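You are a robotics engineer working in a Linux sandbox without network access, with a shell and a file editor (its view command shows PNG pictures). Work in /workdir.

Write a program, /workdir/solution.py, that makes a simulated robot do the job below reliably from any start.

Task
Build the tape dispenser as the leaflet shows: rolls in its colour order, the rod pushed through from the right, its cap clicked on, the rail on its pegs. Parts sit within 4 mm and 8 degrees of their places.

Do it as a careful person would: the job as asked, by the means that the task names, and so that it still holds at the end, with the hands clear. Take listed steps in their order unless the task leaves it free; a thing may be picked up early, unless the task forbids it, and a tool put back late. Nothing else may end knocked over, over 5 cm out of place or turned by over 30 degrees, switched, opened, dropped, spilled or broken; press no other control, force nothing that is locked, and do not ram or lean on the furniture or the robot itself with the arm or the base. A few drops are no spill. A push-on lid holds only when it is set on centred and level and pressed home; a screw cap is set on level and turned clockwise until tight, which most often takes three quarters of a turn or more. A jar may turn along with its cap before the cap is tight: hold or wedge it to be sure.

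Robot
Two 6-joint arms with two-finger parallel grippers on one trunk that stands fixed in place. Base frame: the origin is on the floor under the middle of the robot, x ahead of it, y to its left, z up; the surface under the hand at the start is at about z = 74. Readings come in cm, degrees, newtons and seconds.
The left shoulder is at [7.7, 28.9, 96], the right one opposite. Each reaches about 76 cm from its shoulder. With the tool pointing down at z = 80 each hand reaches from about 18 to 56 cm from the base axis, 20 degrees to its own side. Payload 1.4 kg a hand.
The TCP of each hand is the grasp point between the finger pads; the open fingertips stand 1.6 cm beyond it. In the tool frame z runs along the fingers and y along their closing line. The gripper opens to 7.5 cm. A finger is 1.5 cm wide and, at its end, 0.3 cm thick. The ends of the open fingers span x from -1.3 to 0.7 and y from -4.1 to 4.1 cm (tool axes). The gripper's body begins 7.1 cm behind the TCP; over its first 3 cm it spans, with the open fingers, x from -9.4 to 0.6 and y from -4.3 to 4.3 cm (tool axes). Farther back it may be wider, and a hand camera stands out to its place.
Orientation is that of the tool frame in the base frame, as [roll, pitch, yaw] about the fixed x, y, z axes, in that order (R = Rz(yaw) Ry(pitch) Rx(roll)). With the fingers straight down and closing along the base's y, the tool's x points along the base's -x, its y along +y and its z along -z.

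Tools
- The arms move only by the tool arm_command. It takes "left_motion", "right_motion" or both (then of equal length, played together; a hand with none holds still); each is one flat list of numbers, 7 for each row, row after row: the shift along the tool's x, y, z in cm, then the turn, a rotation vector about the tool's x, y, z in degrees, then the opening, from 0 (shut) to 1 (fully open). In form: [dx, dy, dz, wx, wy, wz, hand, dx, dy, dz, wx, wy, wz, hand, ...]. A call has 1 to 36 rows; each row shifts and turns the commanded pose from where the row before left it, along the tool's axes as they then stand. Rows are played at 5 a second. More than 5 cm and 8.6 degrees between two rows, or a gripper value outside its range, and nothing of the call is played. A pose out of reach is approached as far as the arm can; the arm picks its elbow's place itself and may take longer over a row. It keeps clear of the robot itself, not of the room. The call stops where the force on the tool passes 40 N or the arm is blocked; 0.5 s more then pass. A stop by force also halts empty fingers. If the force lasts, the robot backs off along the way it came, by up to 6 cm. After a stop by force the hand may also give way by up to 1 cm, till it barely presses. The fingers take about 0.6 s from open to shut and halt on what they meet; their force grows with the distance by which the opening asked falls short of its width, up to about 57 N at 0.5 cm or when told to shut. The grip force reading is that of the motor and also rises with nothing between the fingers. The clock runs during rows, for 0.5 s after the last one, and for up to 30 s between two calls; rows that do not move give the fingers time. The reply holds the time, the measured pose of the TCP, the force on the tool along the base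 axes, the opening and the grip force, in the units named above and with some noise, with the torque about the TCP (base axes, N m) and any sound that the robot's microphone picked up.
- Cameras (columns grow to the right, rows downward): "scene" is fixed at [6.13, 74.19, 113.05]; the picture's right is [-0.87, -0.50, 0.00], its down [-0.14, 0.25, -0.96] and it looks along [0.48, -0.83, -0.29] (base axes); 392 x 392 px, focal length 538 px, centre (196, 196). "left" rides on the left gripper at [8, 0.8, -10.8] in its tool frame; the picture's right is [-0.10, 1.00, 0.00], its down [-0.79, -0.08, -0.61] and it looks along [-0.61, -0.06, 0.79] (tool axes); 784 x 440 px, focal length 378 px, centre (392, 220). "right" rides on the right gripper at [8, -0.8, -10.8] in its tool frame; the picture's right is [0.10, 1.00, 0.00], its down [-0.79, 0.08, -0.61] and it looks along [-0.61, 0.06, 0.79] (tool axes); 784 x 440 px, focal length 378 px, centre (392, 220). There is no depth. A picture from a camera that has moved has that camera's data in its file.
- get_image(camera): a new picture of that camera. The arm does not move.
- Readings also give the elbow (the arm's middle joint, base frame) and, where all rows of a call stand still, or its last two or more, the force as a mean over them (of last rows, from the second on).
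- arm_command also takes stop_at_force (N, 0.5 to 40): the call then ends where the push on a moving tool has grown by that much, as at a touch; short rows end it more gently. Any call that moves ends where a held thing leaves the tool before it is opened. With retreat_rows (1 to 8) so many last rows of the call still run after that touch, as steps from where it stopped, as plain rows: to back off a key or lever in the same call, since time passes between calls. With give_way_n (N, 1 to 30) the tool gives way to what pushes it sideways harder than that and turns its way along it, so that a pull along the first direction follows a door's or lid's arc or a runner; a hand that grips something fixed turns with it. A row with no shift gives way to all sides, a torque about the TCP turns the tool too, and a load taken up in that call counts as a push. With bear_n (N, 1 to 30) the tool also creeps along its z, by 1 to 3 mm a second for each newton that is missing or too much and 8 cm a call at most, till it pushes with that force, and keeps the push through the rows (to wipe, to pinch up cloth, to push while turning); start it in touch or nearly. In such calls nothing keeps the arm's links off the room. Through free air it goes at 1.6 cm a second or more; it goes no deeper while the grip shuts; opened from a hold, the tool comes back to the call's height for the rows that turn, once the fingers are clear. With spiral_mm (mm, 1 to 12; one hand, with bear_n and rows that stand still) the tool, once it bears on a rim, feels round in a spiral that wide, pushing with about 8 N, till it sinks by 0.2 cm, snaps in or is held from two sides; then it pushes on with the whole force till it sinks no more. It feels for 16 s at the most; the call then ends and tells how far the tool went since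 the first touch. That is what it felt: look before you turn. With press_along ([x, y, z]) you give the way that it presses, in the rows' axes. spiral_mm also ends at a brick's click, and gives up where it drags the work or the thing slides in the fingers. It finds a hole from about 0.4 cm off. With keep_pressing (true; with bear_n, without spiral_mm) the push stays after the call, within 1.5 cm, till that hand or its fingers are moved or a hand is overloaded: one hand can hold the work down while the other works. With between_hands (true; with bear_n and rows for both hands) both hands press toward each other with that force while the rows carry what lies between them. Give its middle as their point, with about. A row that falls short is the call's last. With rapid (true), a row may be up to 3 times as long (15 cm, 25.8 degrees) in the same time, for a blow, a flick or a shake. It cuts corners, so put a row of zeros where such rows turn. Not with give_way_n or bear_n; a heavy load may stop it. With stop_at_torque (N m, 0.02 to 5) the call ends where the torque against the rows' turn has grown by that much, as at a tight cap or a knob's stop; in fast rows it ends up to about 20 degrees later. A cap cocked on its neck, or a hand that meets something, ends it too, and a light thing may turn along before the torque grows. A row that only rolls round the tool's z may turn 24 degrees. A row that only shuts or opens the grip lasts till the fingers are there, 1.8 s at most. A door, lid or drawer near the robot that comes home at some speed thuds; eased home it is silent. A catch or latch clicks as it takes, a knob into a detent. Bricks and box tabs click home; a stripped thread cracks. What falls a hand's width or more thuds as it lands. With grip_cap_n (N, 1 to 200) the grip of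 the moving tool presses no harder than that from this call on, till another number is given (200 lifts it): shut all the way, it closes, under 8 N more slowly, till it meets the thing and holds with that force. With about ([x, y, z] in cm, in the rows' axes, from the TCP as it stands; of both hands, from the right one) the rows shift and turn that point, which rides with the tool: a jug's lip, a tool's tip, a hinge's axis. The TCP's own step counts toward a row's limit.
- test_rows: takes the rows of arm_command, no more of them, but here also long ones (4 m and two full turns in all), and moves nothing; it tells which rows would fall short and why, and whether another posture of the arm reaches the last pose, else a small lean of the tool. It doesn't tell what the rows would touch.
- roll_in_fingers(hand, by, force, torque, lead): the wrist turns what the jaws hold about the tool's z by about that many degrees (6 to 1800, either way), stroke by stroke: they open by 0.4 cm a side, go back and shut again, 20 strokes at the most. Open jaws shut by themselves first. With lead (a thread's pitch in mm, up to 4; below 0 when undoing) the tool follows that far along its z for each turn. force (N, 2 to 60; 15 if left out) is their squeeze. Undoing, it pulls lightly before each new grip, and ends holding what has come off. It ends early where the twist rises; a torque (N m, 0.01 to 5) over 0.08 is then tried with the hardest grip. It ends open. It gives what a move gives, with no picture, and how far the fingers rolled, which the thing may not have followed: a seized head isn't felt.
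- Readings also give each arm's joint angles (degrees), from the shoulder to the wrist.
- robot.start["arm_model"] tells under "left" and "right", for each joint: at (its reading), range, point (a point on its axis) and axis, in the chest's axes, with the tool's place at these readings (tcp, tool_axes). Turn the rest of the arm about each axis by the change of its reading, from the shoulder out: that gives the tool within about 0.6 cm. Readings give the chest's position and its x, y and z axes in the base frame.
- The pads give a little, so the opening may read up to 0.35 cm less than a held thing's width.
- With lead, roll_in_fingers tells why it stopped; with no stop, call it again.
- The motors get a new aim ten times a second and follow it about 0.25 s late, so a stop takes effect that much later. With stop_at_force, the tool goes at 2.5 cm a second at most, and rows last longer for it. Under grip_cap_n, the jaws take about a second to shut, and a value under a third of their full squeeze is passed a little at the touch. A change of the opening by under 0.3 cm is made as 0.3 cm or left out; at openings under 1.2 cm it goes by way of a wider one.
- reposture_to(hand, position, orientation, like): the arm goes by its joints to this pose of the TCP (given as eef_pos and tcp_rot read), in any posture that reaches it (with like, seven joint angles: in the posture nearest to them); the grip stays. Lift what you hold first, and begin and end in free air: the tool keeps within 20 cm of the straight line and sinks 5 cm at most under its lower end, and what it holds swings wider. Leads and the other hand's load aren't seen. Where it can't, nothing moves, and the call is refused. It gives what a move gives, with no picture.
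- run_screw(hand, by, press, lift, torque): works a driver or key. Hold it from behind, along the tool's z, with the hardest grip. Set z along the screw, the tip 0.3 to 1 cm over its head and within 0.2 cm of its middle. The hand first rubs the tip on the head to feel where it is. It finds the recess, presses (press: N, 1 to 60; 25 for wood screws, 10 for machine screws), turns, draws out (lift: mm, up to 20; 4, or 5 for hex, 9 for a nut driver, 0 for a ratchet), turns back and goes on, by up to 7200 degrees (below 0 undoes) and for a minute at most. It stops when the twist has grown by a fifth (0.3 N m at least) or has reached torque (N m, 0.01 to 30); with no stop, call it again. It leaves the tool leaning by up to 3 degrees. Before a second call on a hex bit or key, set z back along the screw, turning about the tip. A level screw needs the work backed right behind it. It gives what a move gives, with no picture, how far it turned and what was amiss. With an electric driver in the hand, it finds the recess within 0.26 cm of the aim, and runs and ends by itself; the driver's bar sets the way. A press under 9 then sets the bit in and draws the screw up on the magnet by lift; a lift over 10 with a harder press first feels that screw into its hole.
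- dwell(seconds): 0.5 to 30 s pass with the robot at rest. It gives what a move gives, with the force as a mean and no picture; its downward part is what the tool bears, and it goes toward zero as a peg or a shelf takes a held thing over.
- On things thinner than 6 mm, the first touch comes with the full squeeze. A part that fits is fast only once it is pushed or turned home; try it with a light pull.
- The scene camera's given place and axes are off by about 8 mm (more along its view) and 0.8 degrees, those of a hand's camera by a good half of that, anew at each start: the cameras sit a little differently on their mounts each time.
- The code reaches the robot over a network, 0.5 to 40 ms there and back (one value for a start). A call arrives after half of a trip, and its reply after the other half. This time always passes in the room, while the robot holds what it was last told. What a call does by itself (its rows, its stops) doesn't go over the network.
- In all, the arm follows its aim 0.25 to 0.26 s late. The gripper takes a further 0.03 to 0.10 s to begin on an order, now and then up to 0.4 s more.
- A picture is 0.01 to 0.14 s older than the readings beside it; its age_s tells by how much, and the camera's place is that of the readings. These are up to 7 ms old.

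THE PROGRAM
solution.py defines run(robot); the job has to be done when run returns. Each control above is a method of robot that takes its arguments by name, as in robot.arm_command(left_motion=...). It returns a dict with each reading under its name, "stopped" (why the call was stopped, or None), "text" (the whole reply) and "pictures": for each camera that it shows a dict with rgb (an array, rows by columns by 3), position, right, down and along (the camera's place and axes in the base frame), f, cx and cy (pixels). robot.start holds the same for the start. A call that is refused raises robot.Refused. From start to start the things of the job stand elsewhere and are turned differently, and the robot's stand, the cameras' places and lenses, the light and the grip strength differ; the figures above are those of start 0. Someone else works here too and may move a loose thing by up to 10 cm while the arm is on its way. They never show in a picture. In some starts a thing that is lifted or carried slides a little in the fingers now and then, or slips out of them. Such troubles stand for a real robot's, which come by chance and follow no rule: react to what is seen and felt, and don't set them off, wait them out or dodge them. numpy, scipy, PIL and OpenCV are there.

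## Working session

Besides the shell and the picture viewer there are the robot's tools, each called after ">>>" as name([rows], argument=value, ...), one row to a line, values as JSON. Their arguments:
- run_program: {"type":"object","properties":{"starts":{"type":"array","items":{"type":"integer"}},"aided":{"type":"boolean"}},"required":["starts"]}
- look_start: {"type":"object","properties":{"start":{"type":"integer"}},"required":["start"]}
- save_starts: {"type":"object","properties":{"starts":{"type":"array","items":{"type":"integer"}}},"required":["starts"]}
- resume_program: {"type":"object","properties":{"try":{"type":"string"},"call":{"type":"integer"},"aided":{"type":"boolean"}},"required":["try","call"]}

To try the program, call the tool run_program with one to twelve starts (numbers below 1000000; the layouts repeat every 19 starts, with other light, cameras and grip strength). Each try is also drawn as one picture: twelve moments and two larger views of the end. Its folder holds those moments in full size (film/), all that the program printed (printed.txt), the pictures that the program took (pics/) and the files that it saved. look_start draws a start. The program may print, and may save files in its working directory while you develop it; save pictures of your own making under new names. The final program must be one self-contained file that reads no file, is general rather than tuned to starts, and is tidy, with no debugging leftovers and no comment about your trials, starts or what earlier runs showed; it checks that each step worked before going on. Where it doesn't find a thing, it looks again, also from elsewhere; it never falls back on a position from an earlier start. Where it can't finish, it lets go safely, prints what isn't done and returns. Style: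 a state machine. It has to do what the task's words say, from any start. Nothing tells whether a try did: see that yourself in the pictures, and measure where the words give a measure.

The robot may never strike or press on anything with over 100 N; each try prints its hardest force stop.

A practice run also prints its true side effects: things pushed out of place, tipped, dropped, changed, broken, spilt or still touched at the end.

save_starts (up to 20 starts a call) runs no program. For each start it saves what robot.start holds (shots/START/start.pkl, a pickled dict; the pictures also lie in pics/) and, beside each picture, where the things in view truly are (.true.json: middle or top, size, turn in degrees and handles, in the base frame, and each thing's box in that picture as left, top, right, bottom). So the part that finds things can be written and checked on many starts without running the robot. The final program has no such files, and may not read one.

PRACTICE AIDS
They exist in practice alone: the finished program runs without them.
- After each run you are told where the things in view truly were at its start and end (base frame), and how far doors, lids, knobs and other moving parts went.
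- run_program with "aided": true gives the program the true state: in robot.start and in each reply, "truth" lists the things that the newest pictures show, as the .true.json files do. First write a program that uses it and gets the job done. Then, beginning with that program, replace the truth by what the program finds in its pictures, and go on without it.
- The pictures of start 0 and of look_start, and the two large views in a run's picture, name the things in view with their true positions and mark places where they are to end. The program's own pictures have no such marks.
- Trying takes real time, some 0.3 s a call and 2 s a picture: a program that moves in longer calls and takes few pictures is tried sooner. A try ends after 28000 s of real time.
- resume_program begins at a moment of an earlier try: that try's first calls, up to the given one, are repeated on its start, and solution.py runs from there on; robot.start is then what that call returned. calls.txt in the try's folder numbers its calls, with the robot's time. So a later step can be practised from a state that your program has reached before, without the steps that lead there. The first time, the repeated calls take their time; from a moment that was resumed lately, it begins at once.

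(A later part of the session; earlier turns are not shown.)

View /workdir/v/a.png

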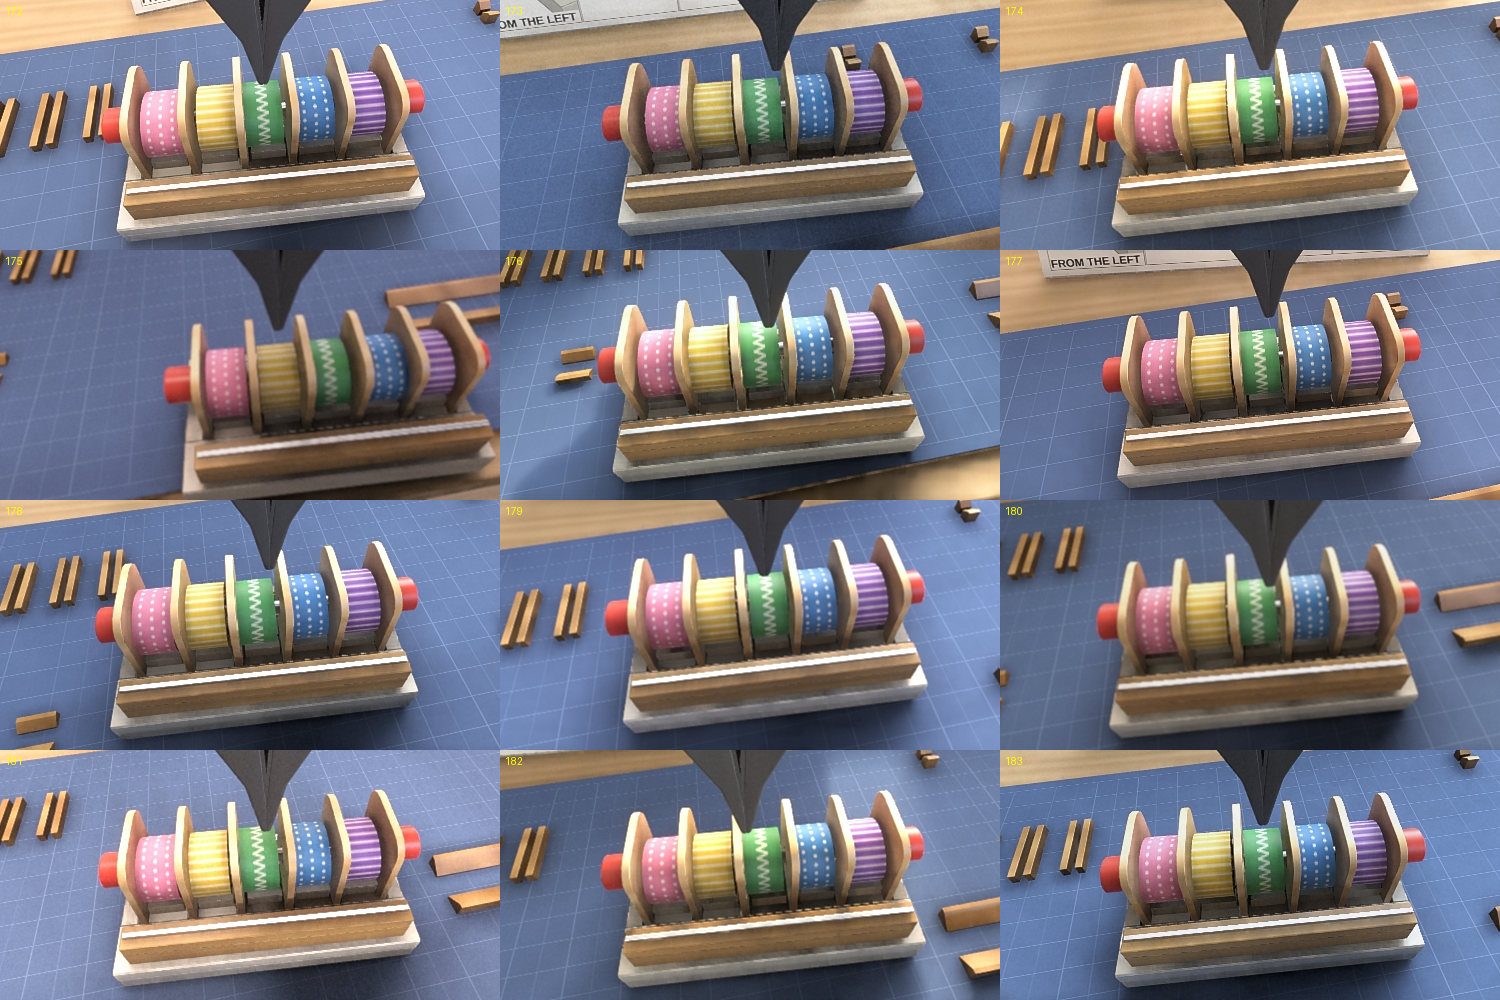

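View /workdir/runs/098_start183/film.png

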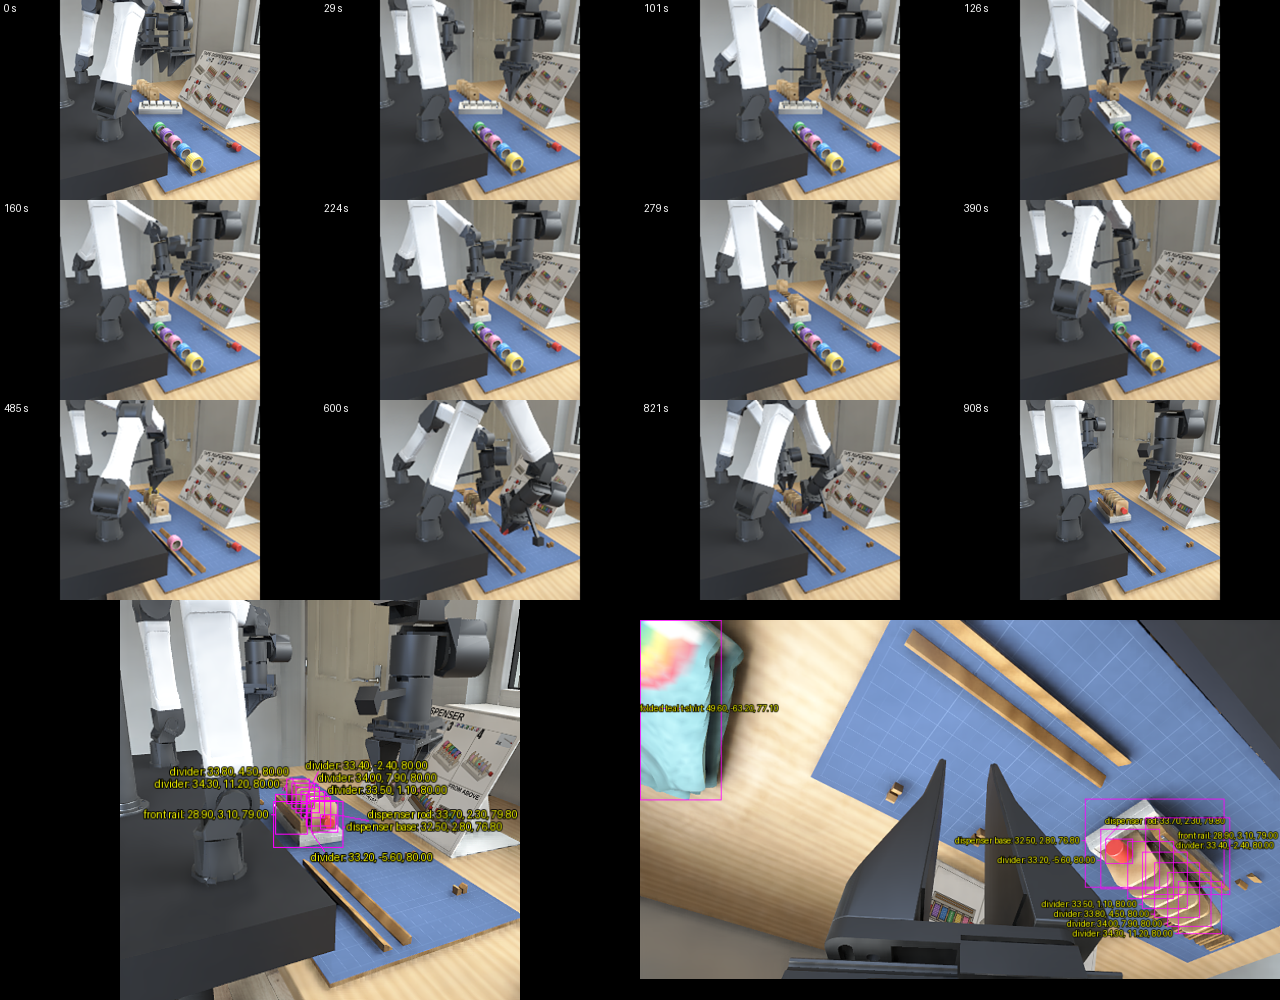

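>>> run_program(starts=[184,185,186,187,188,189,190,191,192,193,194,195])

```text
start 184: the program ran to its end; ended at 1163 s after 647 calls; force stops 0; side effects: none; picture: runs/099_start184/film.png
truly, at the start (base frame, cm): dispenser base middle [34.2, 10.3, 76.8], turned 125.0 degrees; divider middle [38.6, 48.8, 78.5], turned -90.0 degrees; divider middle [38.6, 44.8, 78.5], turned -90.0 degrees; divider middle [38.6, 40.8, 78.5], turned -90.0 degrees; divider middle [38.6, 36.8, 78.5], turned -90.0 degrees; divider middle [38.6, 32.8, 78.5], turned -90.0 degrees; divider middle [38.6, 28.8, 78.5], turned -90.0 degrees; washi tape middle [25.1, -16.9, 77.2], turned 179.0 degrees; washi tape middle [25.1, -28.1, 77.2], turned 179.0 degrees; washi tape middle [25.1, -5.7, 77.2], turned 179.0 degrees; washi tape middle [25.1, -22.5, 77.2], turned 179.0 degrees; washi tape middle [25.1, -11.3, 77.2], turned 179.0 degrees; dispenser rod middle [43.1, -16.4, 76.2], turned -92.0 degrees; front rail middle [22.1, 11.8, 76.3], turned -90.0 degrees; end cap middle [25.6, 32.8, 76.2], turned -90.0 degrees; blue project board middle [30.6, 10.3, 75.1], turned -90.0 degrees
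truly, at the end (base frame, cm): dispenser base middle [35.5, 2.6, 76.8], turned -94.0 degrees; divider middle [37.3, 11.0, 80.0], turned 85.0 degrees; divider middle [37.0, 7.5, 80.0], turned 86.0 degrees; divider middle [36.8, 4.2, 80.0], turned 86.0 degrees; divider middle [36.6, 0.8, 80.0], turned 86.0 degrees; divider middle [36.3, -2.6, 80.0], turned -94.0 degrees; divider middle [36.1, -5.9, 80.0], turned -95.0 degrees; washi tape middle [37.2, 9.1, 79.8], turned -4.0 degrees; washi tape middle [37.0, 6.0, 79.8], turned -4.0 degrees; washi tape middle [36.7, 2.7, 79.8], turned -4.0 degrees; washi tape middle [36.5, -0.7, 79.8], turned -4.0 degrees; washi tape middle [36.2, -4.1, 79.8], turned -4.0 degrees; dispenser rod middle [36.7, 2.2, 79.8], turned -4.0 degrees; front rail middle [31.9, 2.9, 79.0], turned -95.0 degrees; end cap middle [37.4, 12.4, 79.8], turned -4.0 degrees; folded teal t-shirt middle [49.5, -48.2, 77.1], turned -89.0 degrees
set_divider: the left arm was stopped on its way: stopped in row 31 (left hand): the held thing left the tool; the commanded pose is now the measured one
The dispenser is built.

start 185: the program ran to its end; ended at 997 s after 612 calls; force stops 0; side effects: none; picture: runs/099_start185/film.png
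truly, at the start (base frame, cm): dispenser base middle [43.4, -3.4, 76.8], turned 103.0 degrees; divider middle [40.6, 30.1, 78.5], turned -90.0 degrees; divider middle [40.6, 26.1, 78.5], turned -90.0 degrees; divider middle [40.6, 22.1, 78.5], turned -90.0 degrees; divider middle [40.6, 18.1, 78.5], turned -90.0 degrees; divider middle [40.6, 14.1, 78.5], turned -90.0 degrees; divider middle [40.6, 10.1, 78.5], turned -90.0 degrees; washi tape middle [27.1, -35.6, 77.2], turned -178.0 degrees; washi tape middle [27.1, -46.8, 77.2], turned -178.0 degrees; washi tape middle [27.1, -24.4, 77.2], turned -178.0 degrees; washi tape middle [27.1, -41.2, 77.2], turned -178.0 degrees; washi tape middle [27.1, -30.0, 77.2], turned -178.0 degrees; dispenser rod middle [45.1, -35.1, 76.2], turned -98.0 degrees; front rail middle [24.5, -2.9, 76.3], turned 66.0 degrees; end cap middle [27.6, 14.1, 76.2], turned -90.0 degrees; blue project board middle [32.6, -8.4, 75.1], turned -90.0 degrees
truly, at the end (base frame, cm): dispenser base middle [29.6, 0.4, 76.8], turned -94.0 degrees; divider middle [31.5, 8.8, 80.0], turned -94.0 degrees; divider middle [31.2, 5.3, 80.0], turned -94.0 degrees; divider middle [30.9, 2.0, 80.0], turned -94.0 degrees; divider middle [30.7, -1.4, 80.0], turned -94.0 degrees; divider middle [30.4, -4.8, 80.0], turned -94.0 degrees; divider middle [30.2, -8.1, 80.0], turned -94.0 degrees; washi tape middle [31.3, 6.8, 79.8], turned -4.0 degrees; washi tape middle [31.0, 3.6, 79.8], turned -4.0 degrees; washi tape middle [30.8, 0.5, 79.8], turned 176.0 degrees; washi tape middle [30.5, -3.0, 79.8], turned -4.0 degrees; washi tape middle [30.3, -6.3, 79.8], turned -4.0 degrees; dispenser rod middle [30.9, -0.1, 79.8], turned -5.0 degrees; front rail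 middle [25.9, 0.7, 79.0], turned 86.0 degrees; end cap middle [31.7, 10.1, 79.8], turned -5.0 degrees; blue project board middle [32.7, -8.3, 75.1], turned -90.0 degrees
The dispenser is built.

start 186: the program ran to its end; ended at 1137 s after 631 calls; force stops 0; side effects: none; picture: runs/099_start186/film.png
truly, at the start (base frame, cm): dispenser base middle [37.6, 13.8, 76.8], turned 99.0 degrees; divider middle [40.2, 51.6, 78.5], turned -90.0 degrees; divider middle [40.2, 47.6, 78.5], turned -90.0 degrees; divider middle [40.2, 43.6, 78.5], turned -90.0 degrees; divider middle [40.2, 39.6, 78.5], turned -90.0 degrees; divider middle [40.2, 35.6, 78.5], turned -90.0 degrees; divider middle [40.2, 31.6, 78.5], turned -90.0 degrees; washi tape middle [26.8, -14.1, 77.2], turned 179.0 degrees; washi tape middle [26.8, -25.3, 77.2], turned 179.0 degrees; washi tape middle [26.8, -2.9, 77.2], turned 179.0 degrees; washi tape middle [26.8, -19.7, 77.2], turned 179.0 degrees; washi tape middle [26.8, -8.5, 77.2], turned 179.0 degrees; dispenser rod middle [44.8, -13.6, 76.2], turned -93.0 degrees; front rail middle [21.2, 14.3, 76.3], turned -63.0 degrees; end cap middle [27.2, 35.6, 76.2], turned -90.0 degrees; blue project board middle [32.2, 13.1, 75.1], turned -90.0 degrees
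truly, at the end (base frame, cm): dispenser base middle [37.2, 2.8, 76.8], turned -95.0 degrees; divider middle [39.0, 11.0, 80.0], turned 85.0 degrees; divider middle [38.8, 7.7, 80.0], turned 85.0 degrees; divider middle [38.5, 4.4, 80.0], turned 85.0 degrees; divider middle [38.2, 1.0, 80.0], turned 85.0 degrees; divider middle [37.9, -2.4, 80.0], turned 85.0 degrees; divider middle [37.7, -5.8, 80.0], turned -95.0 degrees; washi tape middle [38.9, 9.3, 79.8], turned -5.0 degrees; washi tape middle [38.7, 6.2, 79.8], turned -5.0 degrees; washi tape middle [38.3, 2.9, 79.8], turned -5.0 degrees; washi tape middle [38.1, -0.5, 79.8], turned -5.0 degrees; washi tape middle [37.8, -3.9, 79.8], turned -5.0 degrees; dispenser rod middle [38.4, 2.3, 79.8], turned -5.0 degrees; front rail middle [33.5, 3.0, 79.0], turned -95.0 degrees; end cap middle [39.3, 12.5, 79.8], turned -5.0 degrees; folded teal t-shirt middle [49.6, -48.2, 77.1], turned -89.0 degrees
place_base: the base is not where it was
The dispenser is built.

start 187: the program ran to its end; ended at 1009 s after 587 calls; force stops 0; side effects: none; picture: runs/099_start187/film.png
truly, at the start (base frame, cm): dispenser base middle [39.3, 12.4, 76.8], turned -75.0 degrees; divider middle [38.9, 48.8, 78.5], turned -89.0 degrees; divider middle [39.0, 44.8, 78.5], turned -89.0 degrees; divider middle [39.1, 40.9, 78.5], turned -89.0 degrees; divider middle [39.2, 36.9, 78.5], turned -89.0 degrees; divider middle [39.3, 32.9, 78.5], turned -89.0 degrees; divider middle [39.4, 28.9, 78.5], turned -89.0 degrees; washi tape middle [27.1, -17.2, 77.2], turned -179.0 degrees; washi tape middle [27.4, -28.4, 77.2], turned -179.0 degrees; washi tape middle [26.8, -6.0, 77.2], turned -179.0 degrees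; washi tape middle [27.2, -22.8, 77.2], turned -179.0 degrees; washi tape middle [26.9, -11.6, 77.2], turned -179.0 degrees; dispenser rod middle [45.1, -16.2, 76.2], turned -94.0 degrees; front rail middle [26.3, 6.3, 76.3], turned 97.0 degrees; end cap middle [26.3, 32.5, 76.2], turned -89.0 degrees; blue project board middle [31.9, 10.2, 75.1], turned -89.0 degrees
truly, at the end (base frame, cm): dispenser base middle [36.9, 3.1, 76.8], turned -93.0 degrees; divider middle [38.6, 11.5, 80.0], turned 87.0 degrees; divider middle [38.3, 8.1, 80.0], turned 87.0 degrees; divider middle [38.2, 4.8, 80.0], turned 87.0 degrees; divider middle [38.0, 1.4, 80.0], turned 87.0 degrees; divider middle [37.8, -2.0, 80.0], turned -93.0 degrees; divider middle [37.7, -5.4, 80.0], turned -93.0 degrees; washi tape middle [38.5, 9.7, 79.8], turned -3.0 degrees; washi tape middle [38.2, 6.4, 79.8], turned -3.0 degrees; washi tape middle [38.1, 3.3, 79.8], turned 177.0 degrees; washi tape middle [37.9, -0.2, 79.8], turned -3.0 degrees; washi tape middle [37.7, -3.6, 79.8], turned 177.0 degrees; dispenser rod middle [38.1, 2.6, 79.8], turned 177.0 degrees; front rail middle [33.3, 3.3, 79.0], turned 87.0 degrees; end cap middle [38.6, 12.9, 79.8], turned -2.0 degrees; folded teal t-shirt middle [49.6, -48.2, 77.1], turned -89.0 degrees
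The dispenser is built.

start 188: the program ran to its end; ended at 981 s after 590 calls; force stops 0; side effects: none; picture: runs/099_start188/film.png
truly, at the start (base frame, cm): dispenser base middle [43.2, -5.8, 76.8], turned 71.0 degrees; divider middle [45.6, 29.0, 78.5], turned -89.0 degrees; divider middle [45.7, 25.0, 78.5], turned -89.0 degrees; divider middle [45.7, 21.0, 78.5], turned -89.0 degrees; divider middle [45.8, 17.0, 78.5], turned -89.0 degrees; divider middle [45.8, 13.0, 78.5], turned -89.0 degrees; divider middle [45.9, 9.0, 78.5], turned -89.0 degrees; washi tape middle [32.9, -36.8, 77.2], turned -179.0 degrees; washi tape middle [33.0, -48.0, 77.2], turned -179.0 degrees; washi tape middle [32.8, -25.6, 77.2], turned -179.0 degrees; washi tape middle [33.0, -42.4, 77.2], turned -179.0 degrees; washi tape middle [32.8, -31.2, 77.2], turned -179.0 degrees; dispenser rod middle [50.9, -36.1, 76.2], turned -93.0 degrees; front rail middle [31.7, -11.7, 76.3], turned -93.0 degrees; end cap middle [32.8, 12.9, 76.2], turned -89.0 degrees; blue project board middle [38.1, -9.6, 75.1], turned -89.0 degrees
truly, at the end (base frame, cm): dispenser base middle [31.9, -0.2, 76.8], turned -94.0 degrees; divider middle [33.6, 8.2, 80.0], turned -94.0 degrees; divider middle [33.4, 4.8, 80.0], turned -94.0 degrees; divider middle [33.2, 1.4, 80.0], turned -94.0 degrees; divider middle [33.0, -1.9, 80.0], turned -94.0 degrees; divider middle [32.8, -5.3, 80.0], turned -94.0 degrees; divider middle [32.6, -8.7, 80.0], turned -94.0 degrees; washi tape middle [33.6, 6.6, 79.8], turned -4.0 degrees; washi tape middle [33.4, 3.3, 79.8], turned -4.0 degrees; washi tape middle [33.1, -0.1, 79.8], turned 176.0 degrees; washi tape middle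 [32.9, -3.5, 79.8], turned -4.0 degrees; washi tape middle [32.6, -6.9, 79.8], turned -4.0 degrees; dispenser rod middle [33.2, -0.7, 79.8], turned -4.0 degrees; front rail middle [28.3, 0.0, 79.0], turned -94.0 degrees; end cap middle [33.8, 9.5, 79.8], turned -4.0 degrees; blue project board middle [38.1, -9.4, 75.1], turned -89.0 degrees
The dispenser is built.

start 189: the program ran to its end; ended at 995 s after 590 calls; force stops 0; side effects: none; picture: runs/099_start189/film.png
truly, at the start (base frame, cm): dispenser base middle [43.8, -12.8, 76.8], turned -91.0 degrees; divider middle [41.0, 29.1, 78.5], turned -91.0 degrees; divider middle [41.0, 25.1, 78.5], turned -91.0 degrees; divider middle [41.0, 21.1, 78.5], turned -91.0 degrees; divider middle [40.9, 17.1, 78.5], turned -91.0 degrees; divider middle [40.9, 13.1, 78.5], turned -91.0 degrees; divider middle [40.8, 9.1, 78.5], turned -91.0 degrees; washi tape middle [26.9, -36.5, 77.2], turned 175.0 degrees; washi tape middle [26.8, -47.7, 77.2], turned 175.0 degrees; washi tape middle [27.0, -25.3, 77.2], turned 175.0 degrees; washi tape middle [26.9, -42.1, 77.2], turned 175.0 degrees; washi tape middle [27.0, -30.9, 77.2], turned 175.0 degrees; dispenser rod middle [44.9, -36.2, 76.2], turned -98.0 degrees; front rail middle [21.9, -6.3, 76.3], turned 102.0 degrees; end cap middle [27.9, 13.2, 76.2], turned -91.0 degrees; blue project board middle [32.7, -9.3, 75.1], turned -91.0 degrees
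truly, at the end (base frame, cm): dispenser base middle [29.4, -0.4, 76.8], turned -94.0 degrees; divider middle [31.2, 8.0, 80.0], turned -94.0 degrees; divider middle [31.0, 4.6, 80.0], turned -94.0 degrees; divider middle [30.8, 1.2, 80.0], turned -94.0 degrees; divider middle [30.5, -2.2, 80.0], turned -94.0 degrees; divider middle [30.2, -5.6, 80.0], turned -94.0 degrees; divider middle [30.0, -8.9, 80.0], turned -94.0 degrees; washi tape middle [31.1, 6.2, 79.8], turned 176.0 degrees; washi tape middle [30.9, 3.1, 79.8], turned 176.0 degrees; washi tape middle [30.6, -0.3, 79.8], turned 176.0 degrees; washi tape middle [30.3, -3.7, 79.8], turned -4.0 degrees; washi tape middle [30.1, -7.1, 79.8], turned -4.0 degrees; dispenser rod middle [30.7, -0.9, 79.8], turned -4.0 degrees; front rail middle [25.8, -0.1, 79.0], turned 85.0 degrees; end cap middle [31.5, 9.3, 79.8], turned 176.0 degrees; blue project board middle [32.7, -9.2, 75.1], turned -91.0 degrees
The dispenser is built.

start 190: the program ran to its end; ended at 966 s after 563 calls; force stops 0; side effects: none; picture: runs/099_start190/film.png
truly, at the start (base frame, cm): dispenser base middle [50.5, 1.6, 76.8], turned -95.0 degrees; divider middle [48.8, 33.8, 78.5], turned -89.0 degrees; divider middle [48.9, 29.8, 78.5], turned -89.0 degrees; divider middle [48.9, 25.8, 78.5], turned -89.0 degrees; divider middle [48.9, 21.8, 78.5], turned -89.0 degrees; divider middle [49.0, 17.8, 78.5], turned -89.0 degrees; divider middle [49.0, 13.8, 78.5], turned -89.0 degrees; washi tape middle [36.0, -32.0, 77.2], turned -176.0 degrees; washi tape middle [36.1, -43.2, 77.2], turned -176.0 degrees; washi tape middle [35.9, -20.8, 77.2], turned -176.0 degrees; washi tape middle [36.1, -37.6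, 77.2], turned -176.0 degrees; washi tape middle [35.9, -26.4, 77.2], turned -176.0 degrees; dispenser rod middle [54.0, -31.4, 76.2], turned -96.0 degrees; front rail middle [37.8, 2.1, 76.3], turned 106.0 degrees; end cap middle [36.0, 17.6, 76.2], turned -89.0 degrees; blue project board middle [41.2, -4.8, 75.1], turned -89.0 degrees
truly, at the end (base frame, cm): dispenser base middle [31.7, 0.1, 76.8], turned -94.0 degrees; divider middle [33.5, 8.5, 80.0], turned -94.0 degrees; divider middle [33.3, 5.1, 80.0], turned -93.0 degrees; divider middle [33.1, 1.7, 80.0], turned -93.0 degrees; divider middle [32.9, -1.7, 80.0], turned -93.0 degrees; divider middle [32.7, -5.0, 80.0], turned -93.0 degrees; divider middle [32.4, -8.4, 80.0], turned -93.0 degrees; washi tape middle [33.3, 6.8, 79.8], turned -4.0 degrees; washi tape middle [33.1, 3.6, 79.8], turned -4.0 degrees; washi tape middle [32.9, 0.2, 79.8], turned -4.0 degrees; washi tape middle [32.7, -3.2, 79.8], turned 176.0 degrees; washi tape middle [32.5, -6.6, 79.8], turned 176.0 degrees; dispenser rod middle [33.0, -0.4, 79.8], turned -3.0 degrees; front rail middle [28.1, 0.3, 79.0], turned -93.0 degrees; end cap middle [33.7, 9.8, 79.8], turned -3.0 degrees; blue project board middle [41.2, -4.7, 75.1], turned -89.0 degrees
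set_roll: the blue roll does not sit in its place
The dispenser is built.

start 191: the program ran to its end; ended at 1071 s after 616 calls; force stops 0; side effects: none; picture: runs/099_start191/film.png
truly, at the start (base frame, cm): dispenser base middle [38.3, -3.0, 76.8], turned 150.0 degrees; divider middle [40.3, 35.0, 78.5], turned -91.0 degrees; divider middle [40.3, 31.0, 78.5], turned -91.0 degrees; divider middle [40.2, 27.0, 78.5], turned -91.0 degrees; divider middle [40.2, 23.0, 78.5], turned -91.0 degrees; divider middle [40.1, 19.0, 78.5], turned -91.0 degrees; divider middle [40.1, 15.0, 78.5], turned -91.0 degrees; washi tape middle [26.0, -30.5, 77.2], turned 178.0 degrees; washi tape middle [25.8, -41.7, 77.2], turned 178.0 degrees; washi tape middle [26.1, -19.3, 77.2], turned 178.0 degrees; washi tape middle [25.9, -36.1, 77.2], turned 178.0 degrees; washi tape middle [26.0, -24.9, 77.2], turned 178.0 degrees; dispenser rod middle [44.0, -30.2, 76.2], turned -95.0 degrees; front rail middle [23.3, -1.8, 76.3], turned -91.0 degrees; end cap middle [27.1, 19.2, 76.2], turned -91.0 degrees; blue project board middle [31.8, -3.4, 75.1], turned -91.0 degrees
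truly, at the end (base frame, cm): dispenser base middle [33.3, 2.3, 76.8], turned -95.0 degrees; divider middle [35.3, 10.6, 80.0], turned 85.0 degrees; divider middle [35.0, 7.3, 80.0], turned -96.0 degrees; divider middle [34.7, 4.0, 80.0], turned -95.0 degrees; divider middle [34.4, 0.6, 80.0], turned -95.0 degrees; divider middle [34.1, -2.8, 80.0], turned -95.0 degrees; divider middle [33.7, -6.2, 80.0], turned -95.0 degrees; washi tape middle [35.2, 9.0, 79.8], turned -5.0 degrees; washi tape middle [34.9, 5.8, 79.8], turned -5.0 degrees; washi tape middle [34.6, 2.5, 79.8], turned -5.0 degrees; washi tape middle [34.2, -0.9, 79.8], turned -5.0 degrees; washi tape middle [33.9, -4.3, 79.8], turned -5.0 degrees; dispenser rod middle [34.6, 1.7, 79.8], turned -6.0 degrees; front rail middle [29.7, 2.6, 79.0], turned -96.0 degrees; end cap middle [35.6, 11.9, 79.8], turned -6.0 degrees; blue project board middle [31.8, -3.3, 75.1], turned -91.0 degrees
place_base: the base is not where it was
The dispenser is built.

start 192: the program ran to its end; ended at 1108 s after 635 calls; force stops 0; side effects: none; picture: runs/099_start192/film.png
truly, at the start (base frame, cm): dispenser base middle [42.5, 16.4, 76.8], turned -110.0 degrees; divider middle [40.0, 52.1, 78.5], turned -90.0 degrees; divider middle [40.0, 48.1, 78.5], turned -90.0 degrees; divider middle [40.0, 44.1, 78.5], turned -90.0 degrees; divider middle [40.0, 40.1, 78.5], turned -90.0 degrees; divider middle [40.0, 36.1, 78.5], turned -90.0 degrees; divider middle [40.0, 32.1, 78.5], turned -90.0 degrees; washi tape middle [26.4, -13.6, 77.2], turned -180.0 degrees; washi tape middle [26.4, -24.8, 77.2], turned -180.0 degrees; washi tape middle [26.4, -2.4, 77.2], turned -180.0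 degrees; washi tape middle [26.4, -19.2, 77.2], turned -180.0 degrees; washi tape middle [26.4, -8.0, 77.2], turned -180.0 degrees; dispenser rod middle [44.4, -13.2, 76.2], turned -98.0 degrees; front rail middle [26.1, 11.8, 76.3], turned 60.0 degrees; end cap middle [27.0, 36.1, 76.2], turned -90.0 degrees; blue project board middle [32.0, 13.6, 75.1], turned -90.0 degrees
truly, at the end (base frame, cm): dispenser base middle [37.0, 2.9, 76.8], turned -94.0 degrees; divider middle [38.9, 11.2, 80.0], turned 86.0 degrees; divider middle [38.7, 7.9, 80.0], turned 86.0 degrees; divider middle [38.4, 4.6, 80.0], turned 86.0 degrees; divider middle [38.2, 1.1, 80.0], turned 86.0 degrees; divider middle [37.9, -2.3, 80.0], turned 85.0 degrees; divider middle [37.6, -5.7, 80.0], turned 86.0 degrees; washi tape middle [38.8, 9.6, 79.8], turned -4.0 degrees; washi tape middle [38.5, 6.3, 79.8], turned -4.0 degrees; washi tape middle [38.2, 3.0, 79.8], turned 176.0 degrees; washi tape middle [38.0, -0.4, 79.8], turned -4.0 degrees; washi tape middle [37.8, -3.8, 79.8], turned 176.0 degrees; dispenser rod middle [38.3, 2.3, 79.8], turned -5.0 degrees; front rail middle [33.4, 3.2, 79.0], turned -94.0 degrees; end cap middle [39.1, 12.5, 79.8], turned 176.0 degrees; folded teal t-shirt middle [49.5, -48.2, 77.1], turned -89.0 degrees
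The dispenser is built.

start 193: the program ran to its end; ended at 1069 s after 620 calls; force stops 0; side effects: none; picture: runs/099_start193/film.png
truly, at the start (base frame, cm): dispenser base middle [36.9, -11.3, 76.8], turned -90.0 degrees; divider middle [41.7, 36.0, 78.5], turned -90.0 degrees; divider middle [41.6, 32.0, 78.5], turned -90.0 degrees; divider middle [41.6, 28.0, 78.5], turned -90.0 degrees; divider middle [41.6, 24.0, 78.5], turned -90.0 degrees; divider middle [41.6, 20.0, 78.5], turned -90.0 degrees; divider middle [41.5, 16.0, 78.5], turned -90.0 degrees; washi tape middle [27.7, -29.6, 77.2], turned 175.0 degrees; washi tape middle [27.6, -40.8, 77.2], turned 175.0 degrees; washi tape middle [27.8, -18.4, 77.2], turned 175.0 degrees; washi tape middle [27.7, -35.2, 77.2], turned 175.0 degrees; washi tape middle [27.7, -24.0, 77.2], turned 175.0 degrees; dispenser rod middle [45.7, -29.3, 76.2], turned -92.0 degrees; front rail middle [24.0, 4.9, 76.3], turned -59.0 degrees; end cap middle [28.6, 20.0, 76.2], turned -90.0 degrees; blue project board middle [33.4, -2.5, 75.1], turned -90.0 degrees
truly, at the end (base frame, cm): dispenser base middle [37.6, 2.5, 76.8], turned -95.0 degrees; divider middle [39.6, 10.9, 80.0], turned 85.0 degrees; divider middle [39.3, 7.5, 80.0], turned 85.0 degrees; divider middle [39.0, 4.1, 80.0], turned -95.0 degrees; divider middle [38.7, 0.7, 80.0], turned -95.0 degrees; divider middle [38.3, -2.6, 80.0], turned -95.0 degrees; divider middle [38.0, -6.0, 80.0], turned -95.0 degrees; washi tape middle [39.4, 9.0, 79.8], turned -5.0 degrees; washi tape middle [39.1, 6.0, 79.8], turned -5.0 degrees; washi tape middle [38.8, 2.6, 79.8], turned -5.0 degrees; washi tape middle [38.5, -0.8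, 79.8], turned -5.0 degrees; washi tape middle [38.1, -4.2, 79.8], turned 175.0 degrees; dispenser rod middle [38.9, 2.2, 79.8], turned -5.0 degrees; front rail middle [34.0, 2.9, 79.0], turned -95.0 degrees; end cap middle [39.8, 12.4, 79.8], turned -5.0 degrees; folded teal t-shirt middle [49.5, -63.2, 77.1], turned -89.0 degrees
The dispenser is built.

start 194: the program ran to its end; ended at 1000 s after 571 calls; force stops 0; side effects: none; picture: runs/099_start194/film.png
truly, at the start (base frame, cm): dispenser base middle [53.1, 7.2, 76.8], turned 103.0 degrees; divider middle [49.4, 46.9, 78.5], turned -90.0 degrees; divider middle [49.4, 42.9, 78.5], turned -90.0 degrees; divider middle [49.5, 38.9, 78.5], turned -90.0 degrees; divider middle [49.5, 34.9, 78.5], turned -90.0 degrees; divider middle [49.5, 30.9, 78.5], turned -90.0 degrees; divider middle [49.6, 26.9, 78.5], turned -90.0 degrees; washi tape middle [36.4, -18.9, 77.2], turned 178.0 degrees; washi tape middle [36.5, -30.1, 77.2], turned 178.0 degrees; washi tape middle [36.4, -7.7, 77.2], turned 178.0 degrees; washi tape middle [36.5, -24.5, 77.2], turned 178.0 degrees; washi tape middle [36.4, -13.3, 77.2], turned 178.0 degrees; dispenser rod middle [54.4, -18.2, 76.2], turned -98.0 degrees; front rail middle [35.0, 18.8, 76.3], turned -69.0 degrees; end cap middle [36.5, 30.8, 76.2], turned -90.0 degrees; blue project board middle [41.7, 8.4, 75.1], turned -90.0 degrees
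truly, at the end (base frame, cm): dispenser base middle [27.7, 3.7, 76.8], turned -93.0 degrees; divider middle [29.4, 12.1, 80.0], turned 87.0 degrees; divider middle [29.2, 8.7, 80.0], turned 87.0 degrees; divider middle [29.1, 5.4, 80.0], turned 87.0 degrees; divider middle [28.9, 2.0, 80.0], turned 87.0 degrees; divider middle [28.7, -1.5, 80.0], turned -93.0 degrees; divider middle [28.5, -4.8, 80.0], turned -93.0 degrees; washi tape middle [29.3, 10.3, 79.8], turned -3.0 degrees; washi tape middle [29.1, 7.2, 79.8], turned 177.0 degrees; washi tape middle [28.9, 3.8, 79.8], turned -3.0 degrees; washi tape middle [28.7, 0.5, 79.8], turned 177.0 degrees; washi tape middle [28.5, -3.0, 79.8], turned 177.0 degrees; dispenser rod middle [29.1, 3.2, 79.8], turned -3.0 degrees; front rail middle [24.2, 3.9, 79.0], turned -93.0 degrees; end cap middle [29.6, 13.5, 79.8], turned -3.0 degrees; blue project board middle [41.7, 8.5, 75.1], turned -90.0 degrees
The dispenser is built.

start 195: the program crashed; ended at 3 s after 2 calls; force stops 0; side effects: none; picture: runs/099_start195/film.png
truly, at the start (base frame, cm): dispenser base middle [49.4, 2.8, 76.8], turned -178.0 degrees; divider middle [49.0, 33.1, 78.5], turned -89.0 degrees; divider middle [49.1, 29.1, 78.5], turned -89.0 degrees; divider middle [49.2, 25.1, 78.5], turned -89.0 degrees; divider middle [49.2, 21.1, 78.5], turned -89.0 degrees; divider middle [49.3, 17.1, 78.5], turned -89.0 degrees; divider middle [49.4, 13.1, 78.5], turned -89.0 degrees; washi tape middle [36.8, -32.9, 77.2], turned -175.0 degrees; washi tape middle [37.0, -44.1, 77.2], turned -175.0 degrees; washi tape middle [36.6, -21.7, 77.2], turned -175.0 degrees; washi tape middle [36.9, -38.5, 77.2], turned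 -175.0 degrees; washi tape middle [36.7, -27.3, 77.2], turned -175.0 degrees; dispenser rod middle [54.8, -32.0, 76.2], turned -94.0 degrees; front rail middle [32.9, -9.7, 76.3], turned -89.0 degrees; end cap middle [36.3, 16.8, 76.2], turned -89.0 degrees; blue project board middle [41.7, -5.6, 75.1], turned -89.0 degrees
truly, at the end (base frame, cm): dispenser base middle [49.4, 2.8, 76.8], turned -178.0 degrees; divider middle [49.0, 33.1, 78.5], turned -89.0 degrees; divider middle [49.1, 29.1, 78.5], turned -89.0 degrees; divider middle [49.2, 25.1, 78.5], turned -89.0 degrees; divider middle [49.2, 21.1, 78.5], turned -89.0 degrees; divider middle [49.3, 17.1, 78.5], turned -89.0 degrees; divider middle [49.4, 13.1, 78.5], turned -89.0 degrees; washi tape middle [36.8, -32.9, 77.2], turned -175.0 degrees; washi tape middle [37.0, -44.1, 77.2], turned -175.0 degrees; washi tape middle [36.6, -21.7, 77.2], turned -175.0 degrees; washi tape middle [36.9, -38.5, 77.2], turned -175.0 degrees; washi tape middle [36.7, -27.3, 77.2], turned -175.0 degrees; dispenser rod middle [54.8, -32.0, 76.2], turned -94.0 degrees; front rail middle [32.9, -9.7, 76.3], turned -89.0 degrees; end cap middle [36.3, 16.8, 76.2], turned -89.0 degrees; blue project board middle [41.7, -5.6, 75.1], turned -89.0 degrees
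Traceback (most recent call last):
  File "solution.py", line 2354, in run
    Job(robot).run()
    ~~~~~~~~~~~~~~^^
  File "solution.py", line 2345, in run
    state = getattr(self, state)() or self.next_state()
            ~~~~~~~~~~~~~~~~~~~~^^
  File "solution.py", line 1903, in get_bearings
    view = self.look(arm)
  File "solution.py", line 1452, in look
    view = arm.look(free)
  File "solution.py", line 1123, in look
    view, back = self.picture(), inverse(self.mount)
                                 ~~~~~~~^^^^^^^^^^^^
  File "solution.py", line 65, in inverse
    return frame(T[:3, :3].T, -T[:3, :3].T @ T[:3, 3])
                 ~^^^^^^^^
TypeError: 'NoneType' object is not subscriptable
```

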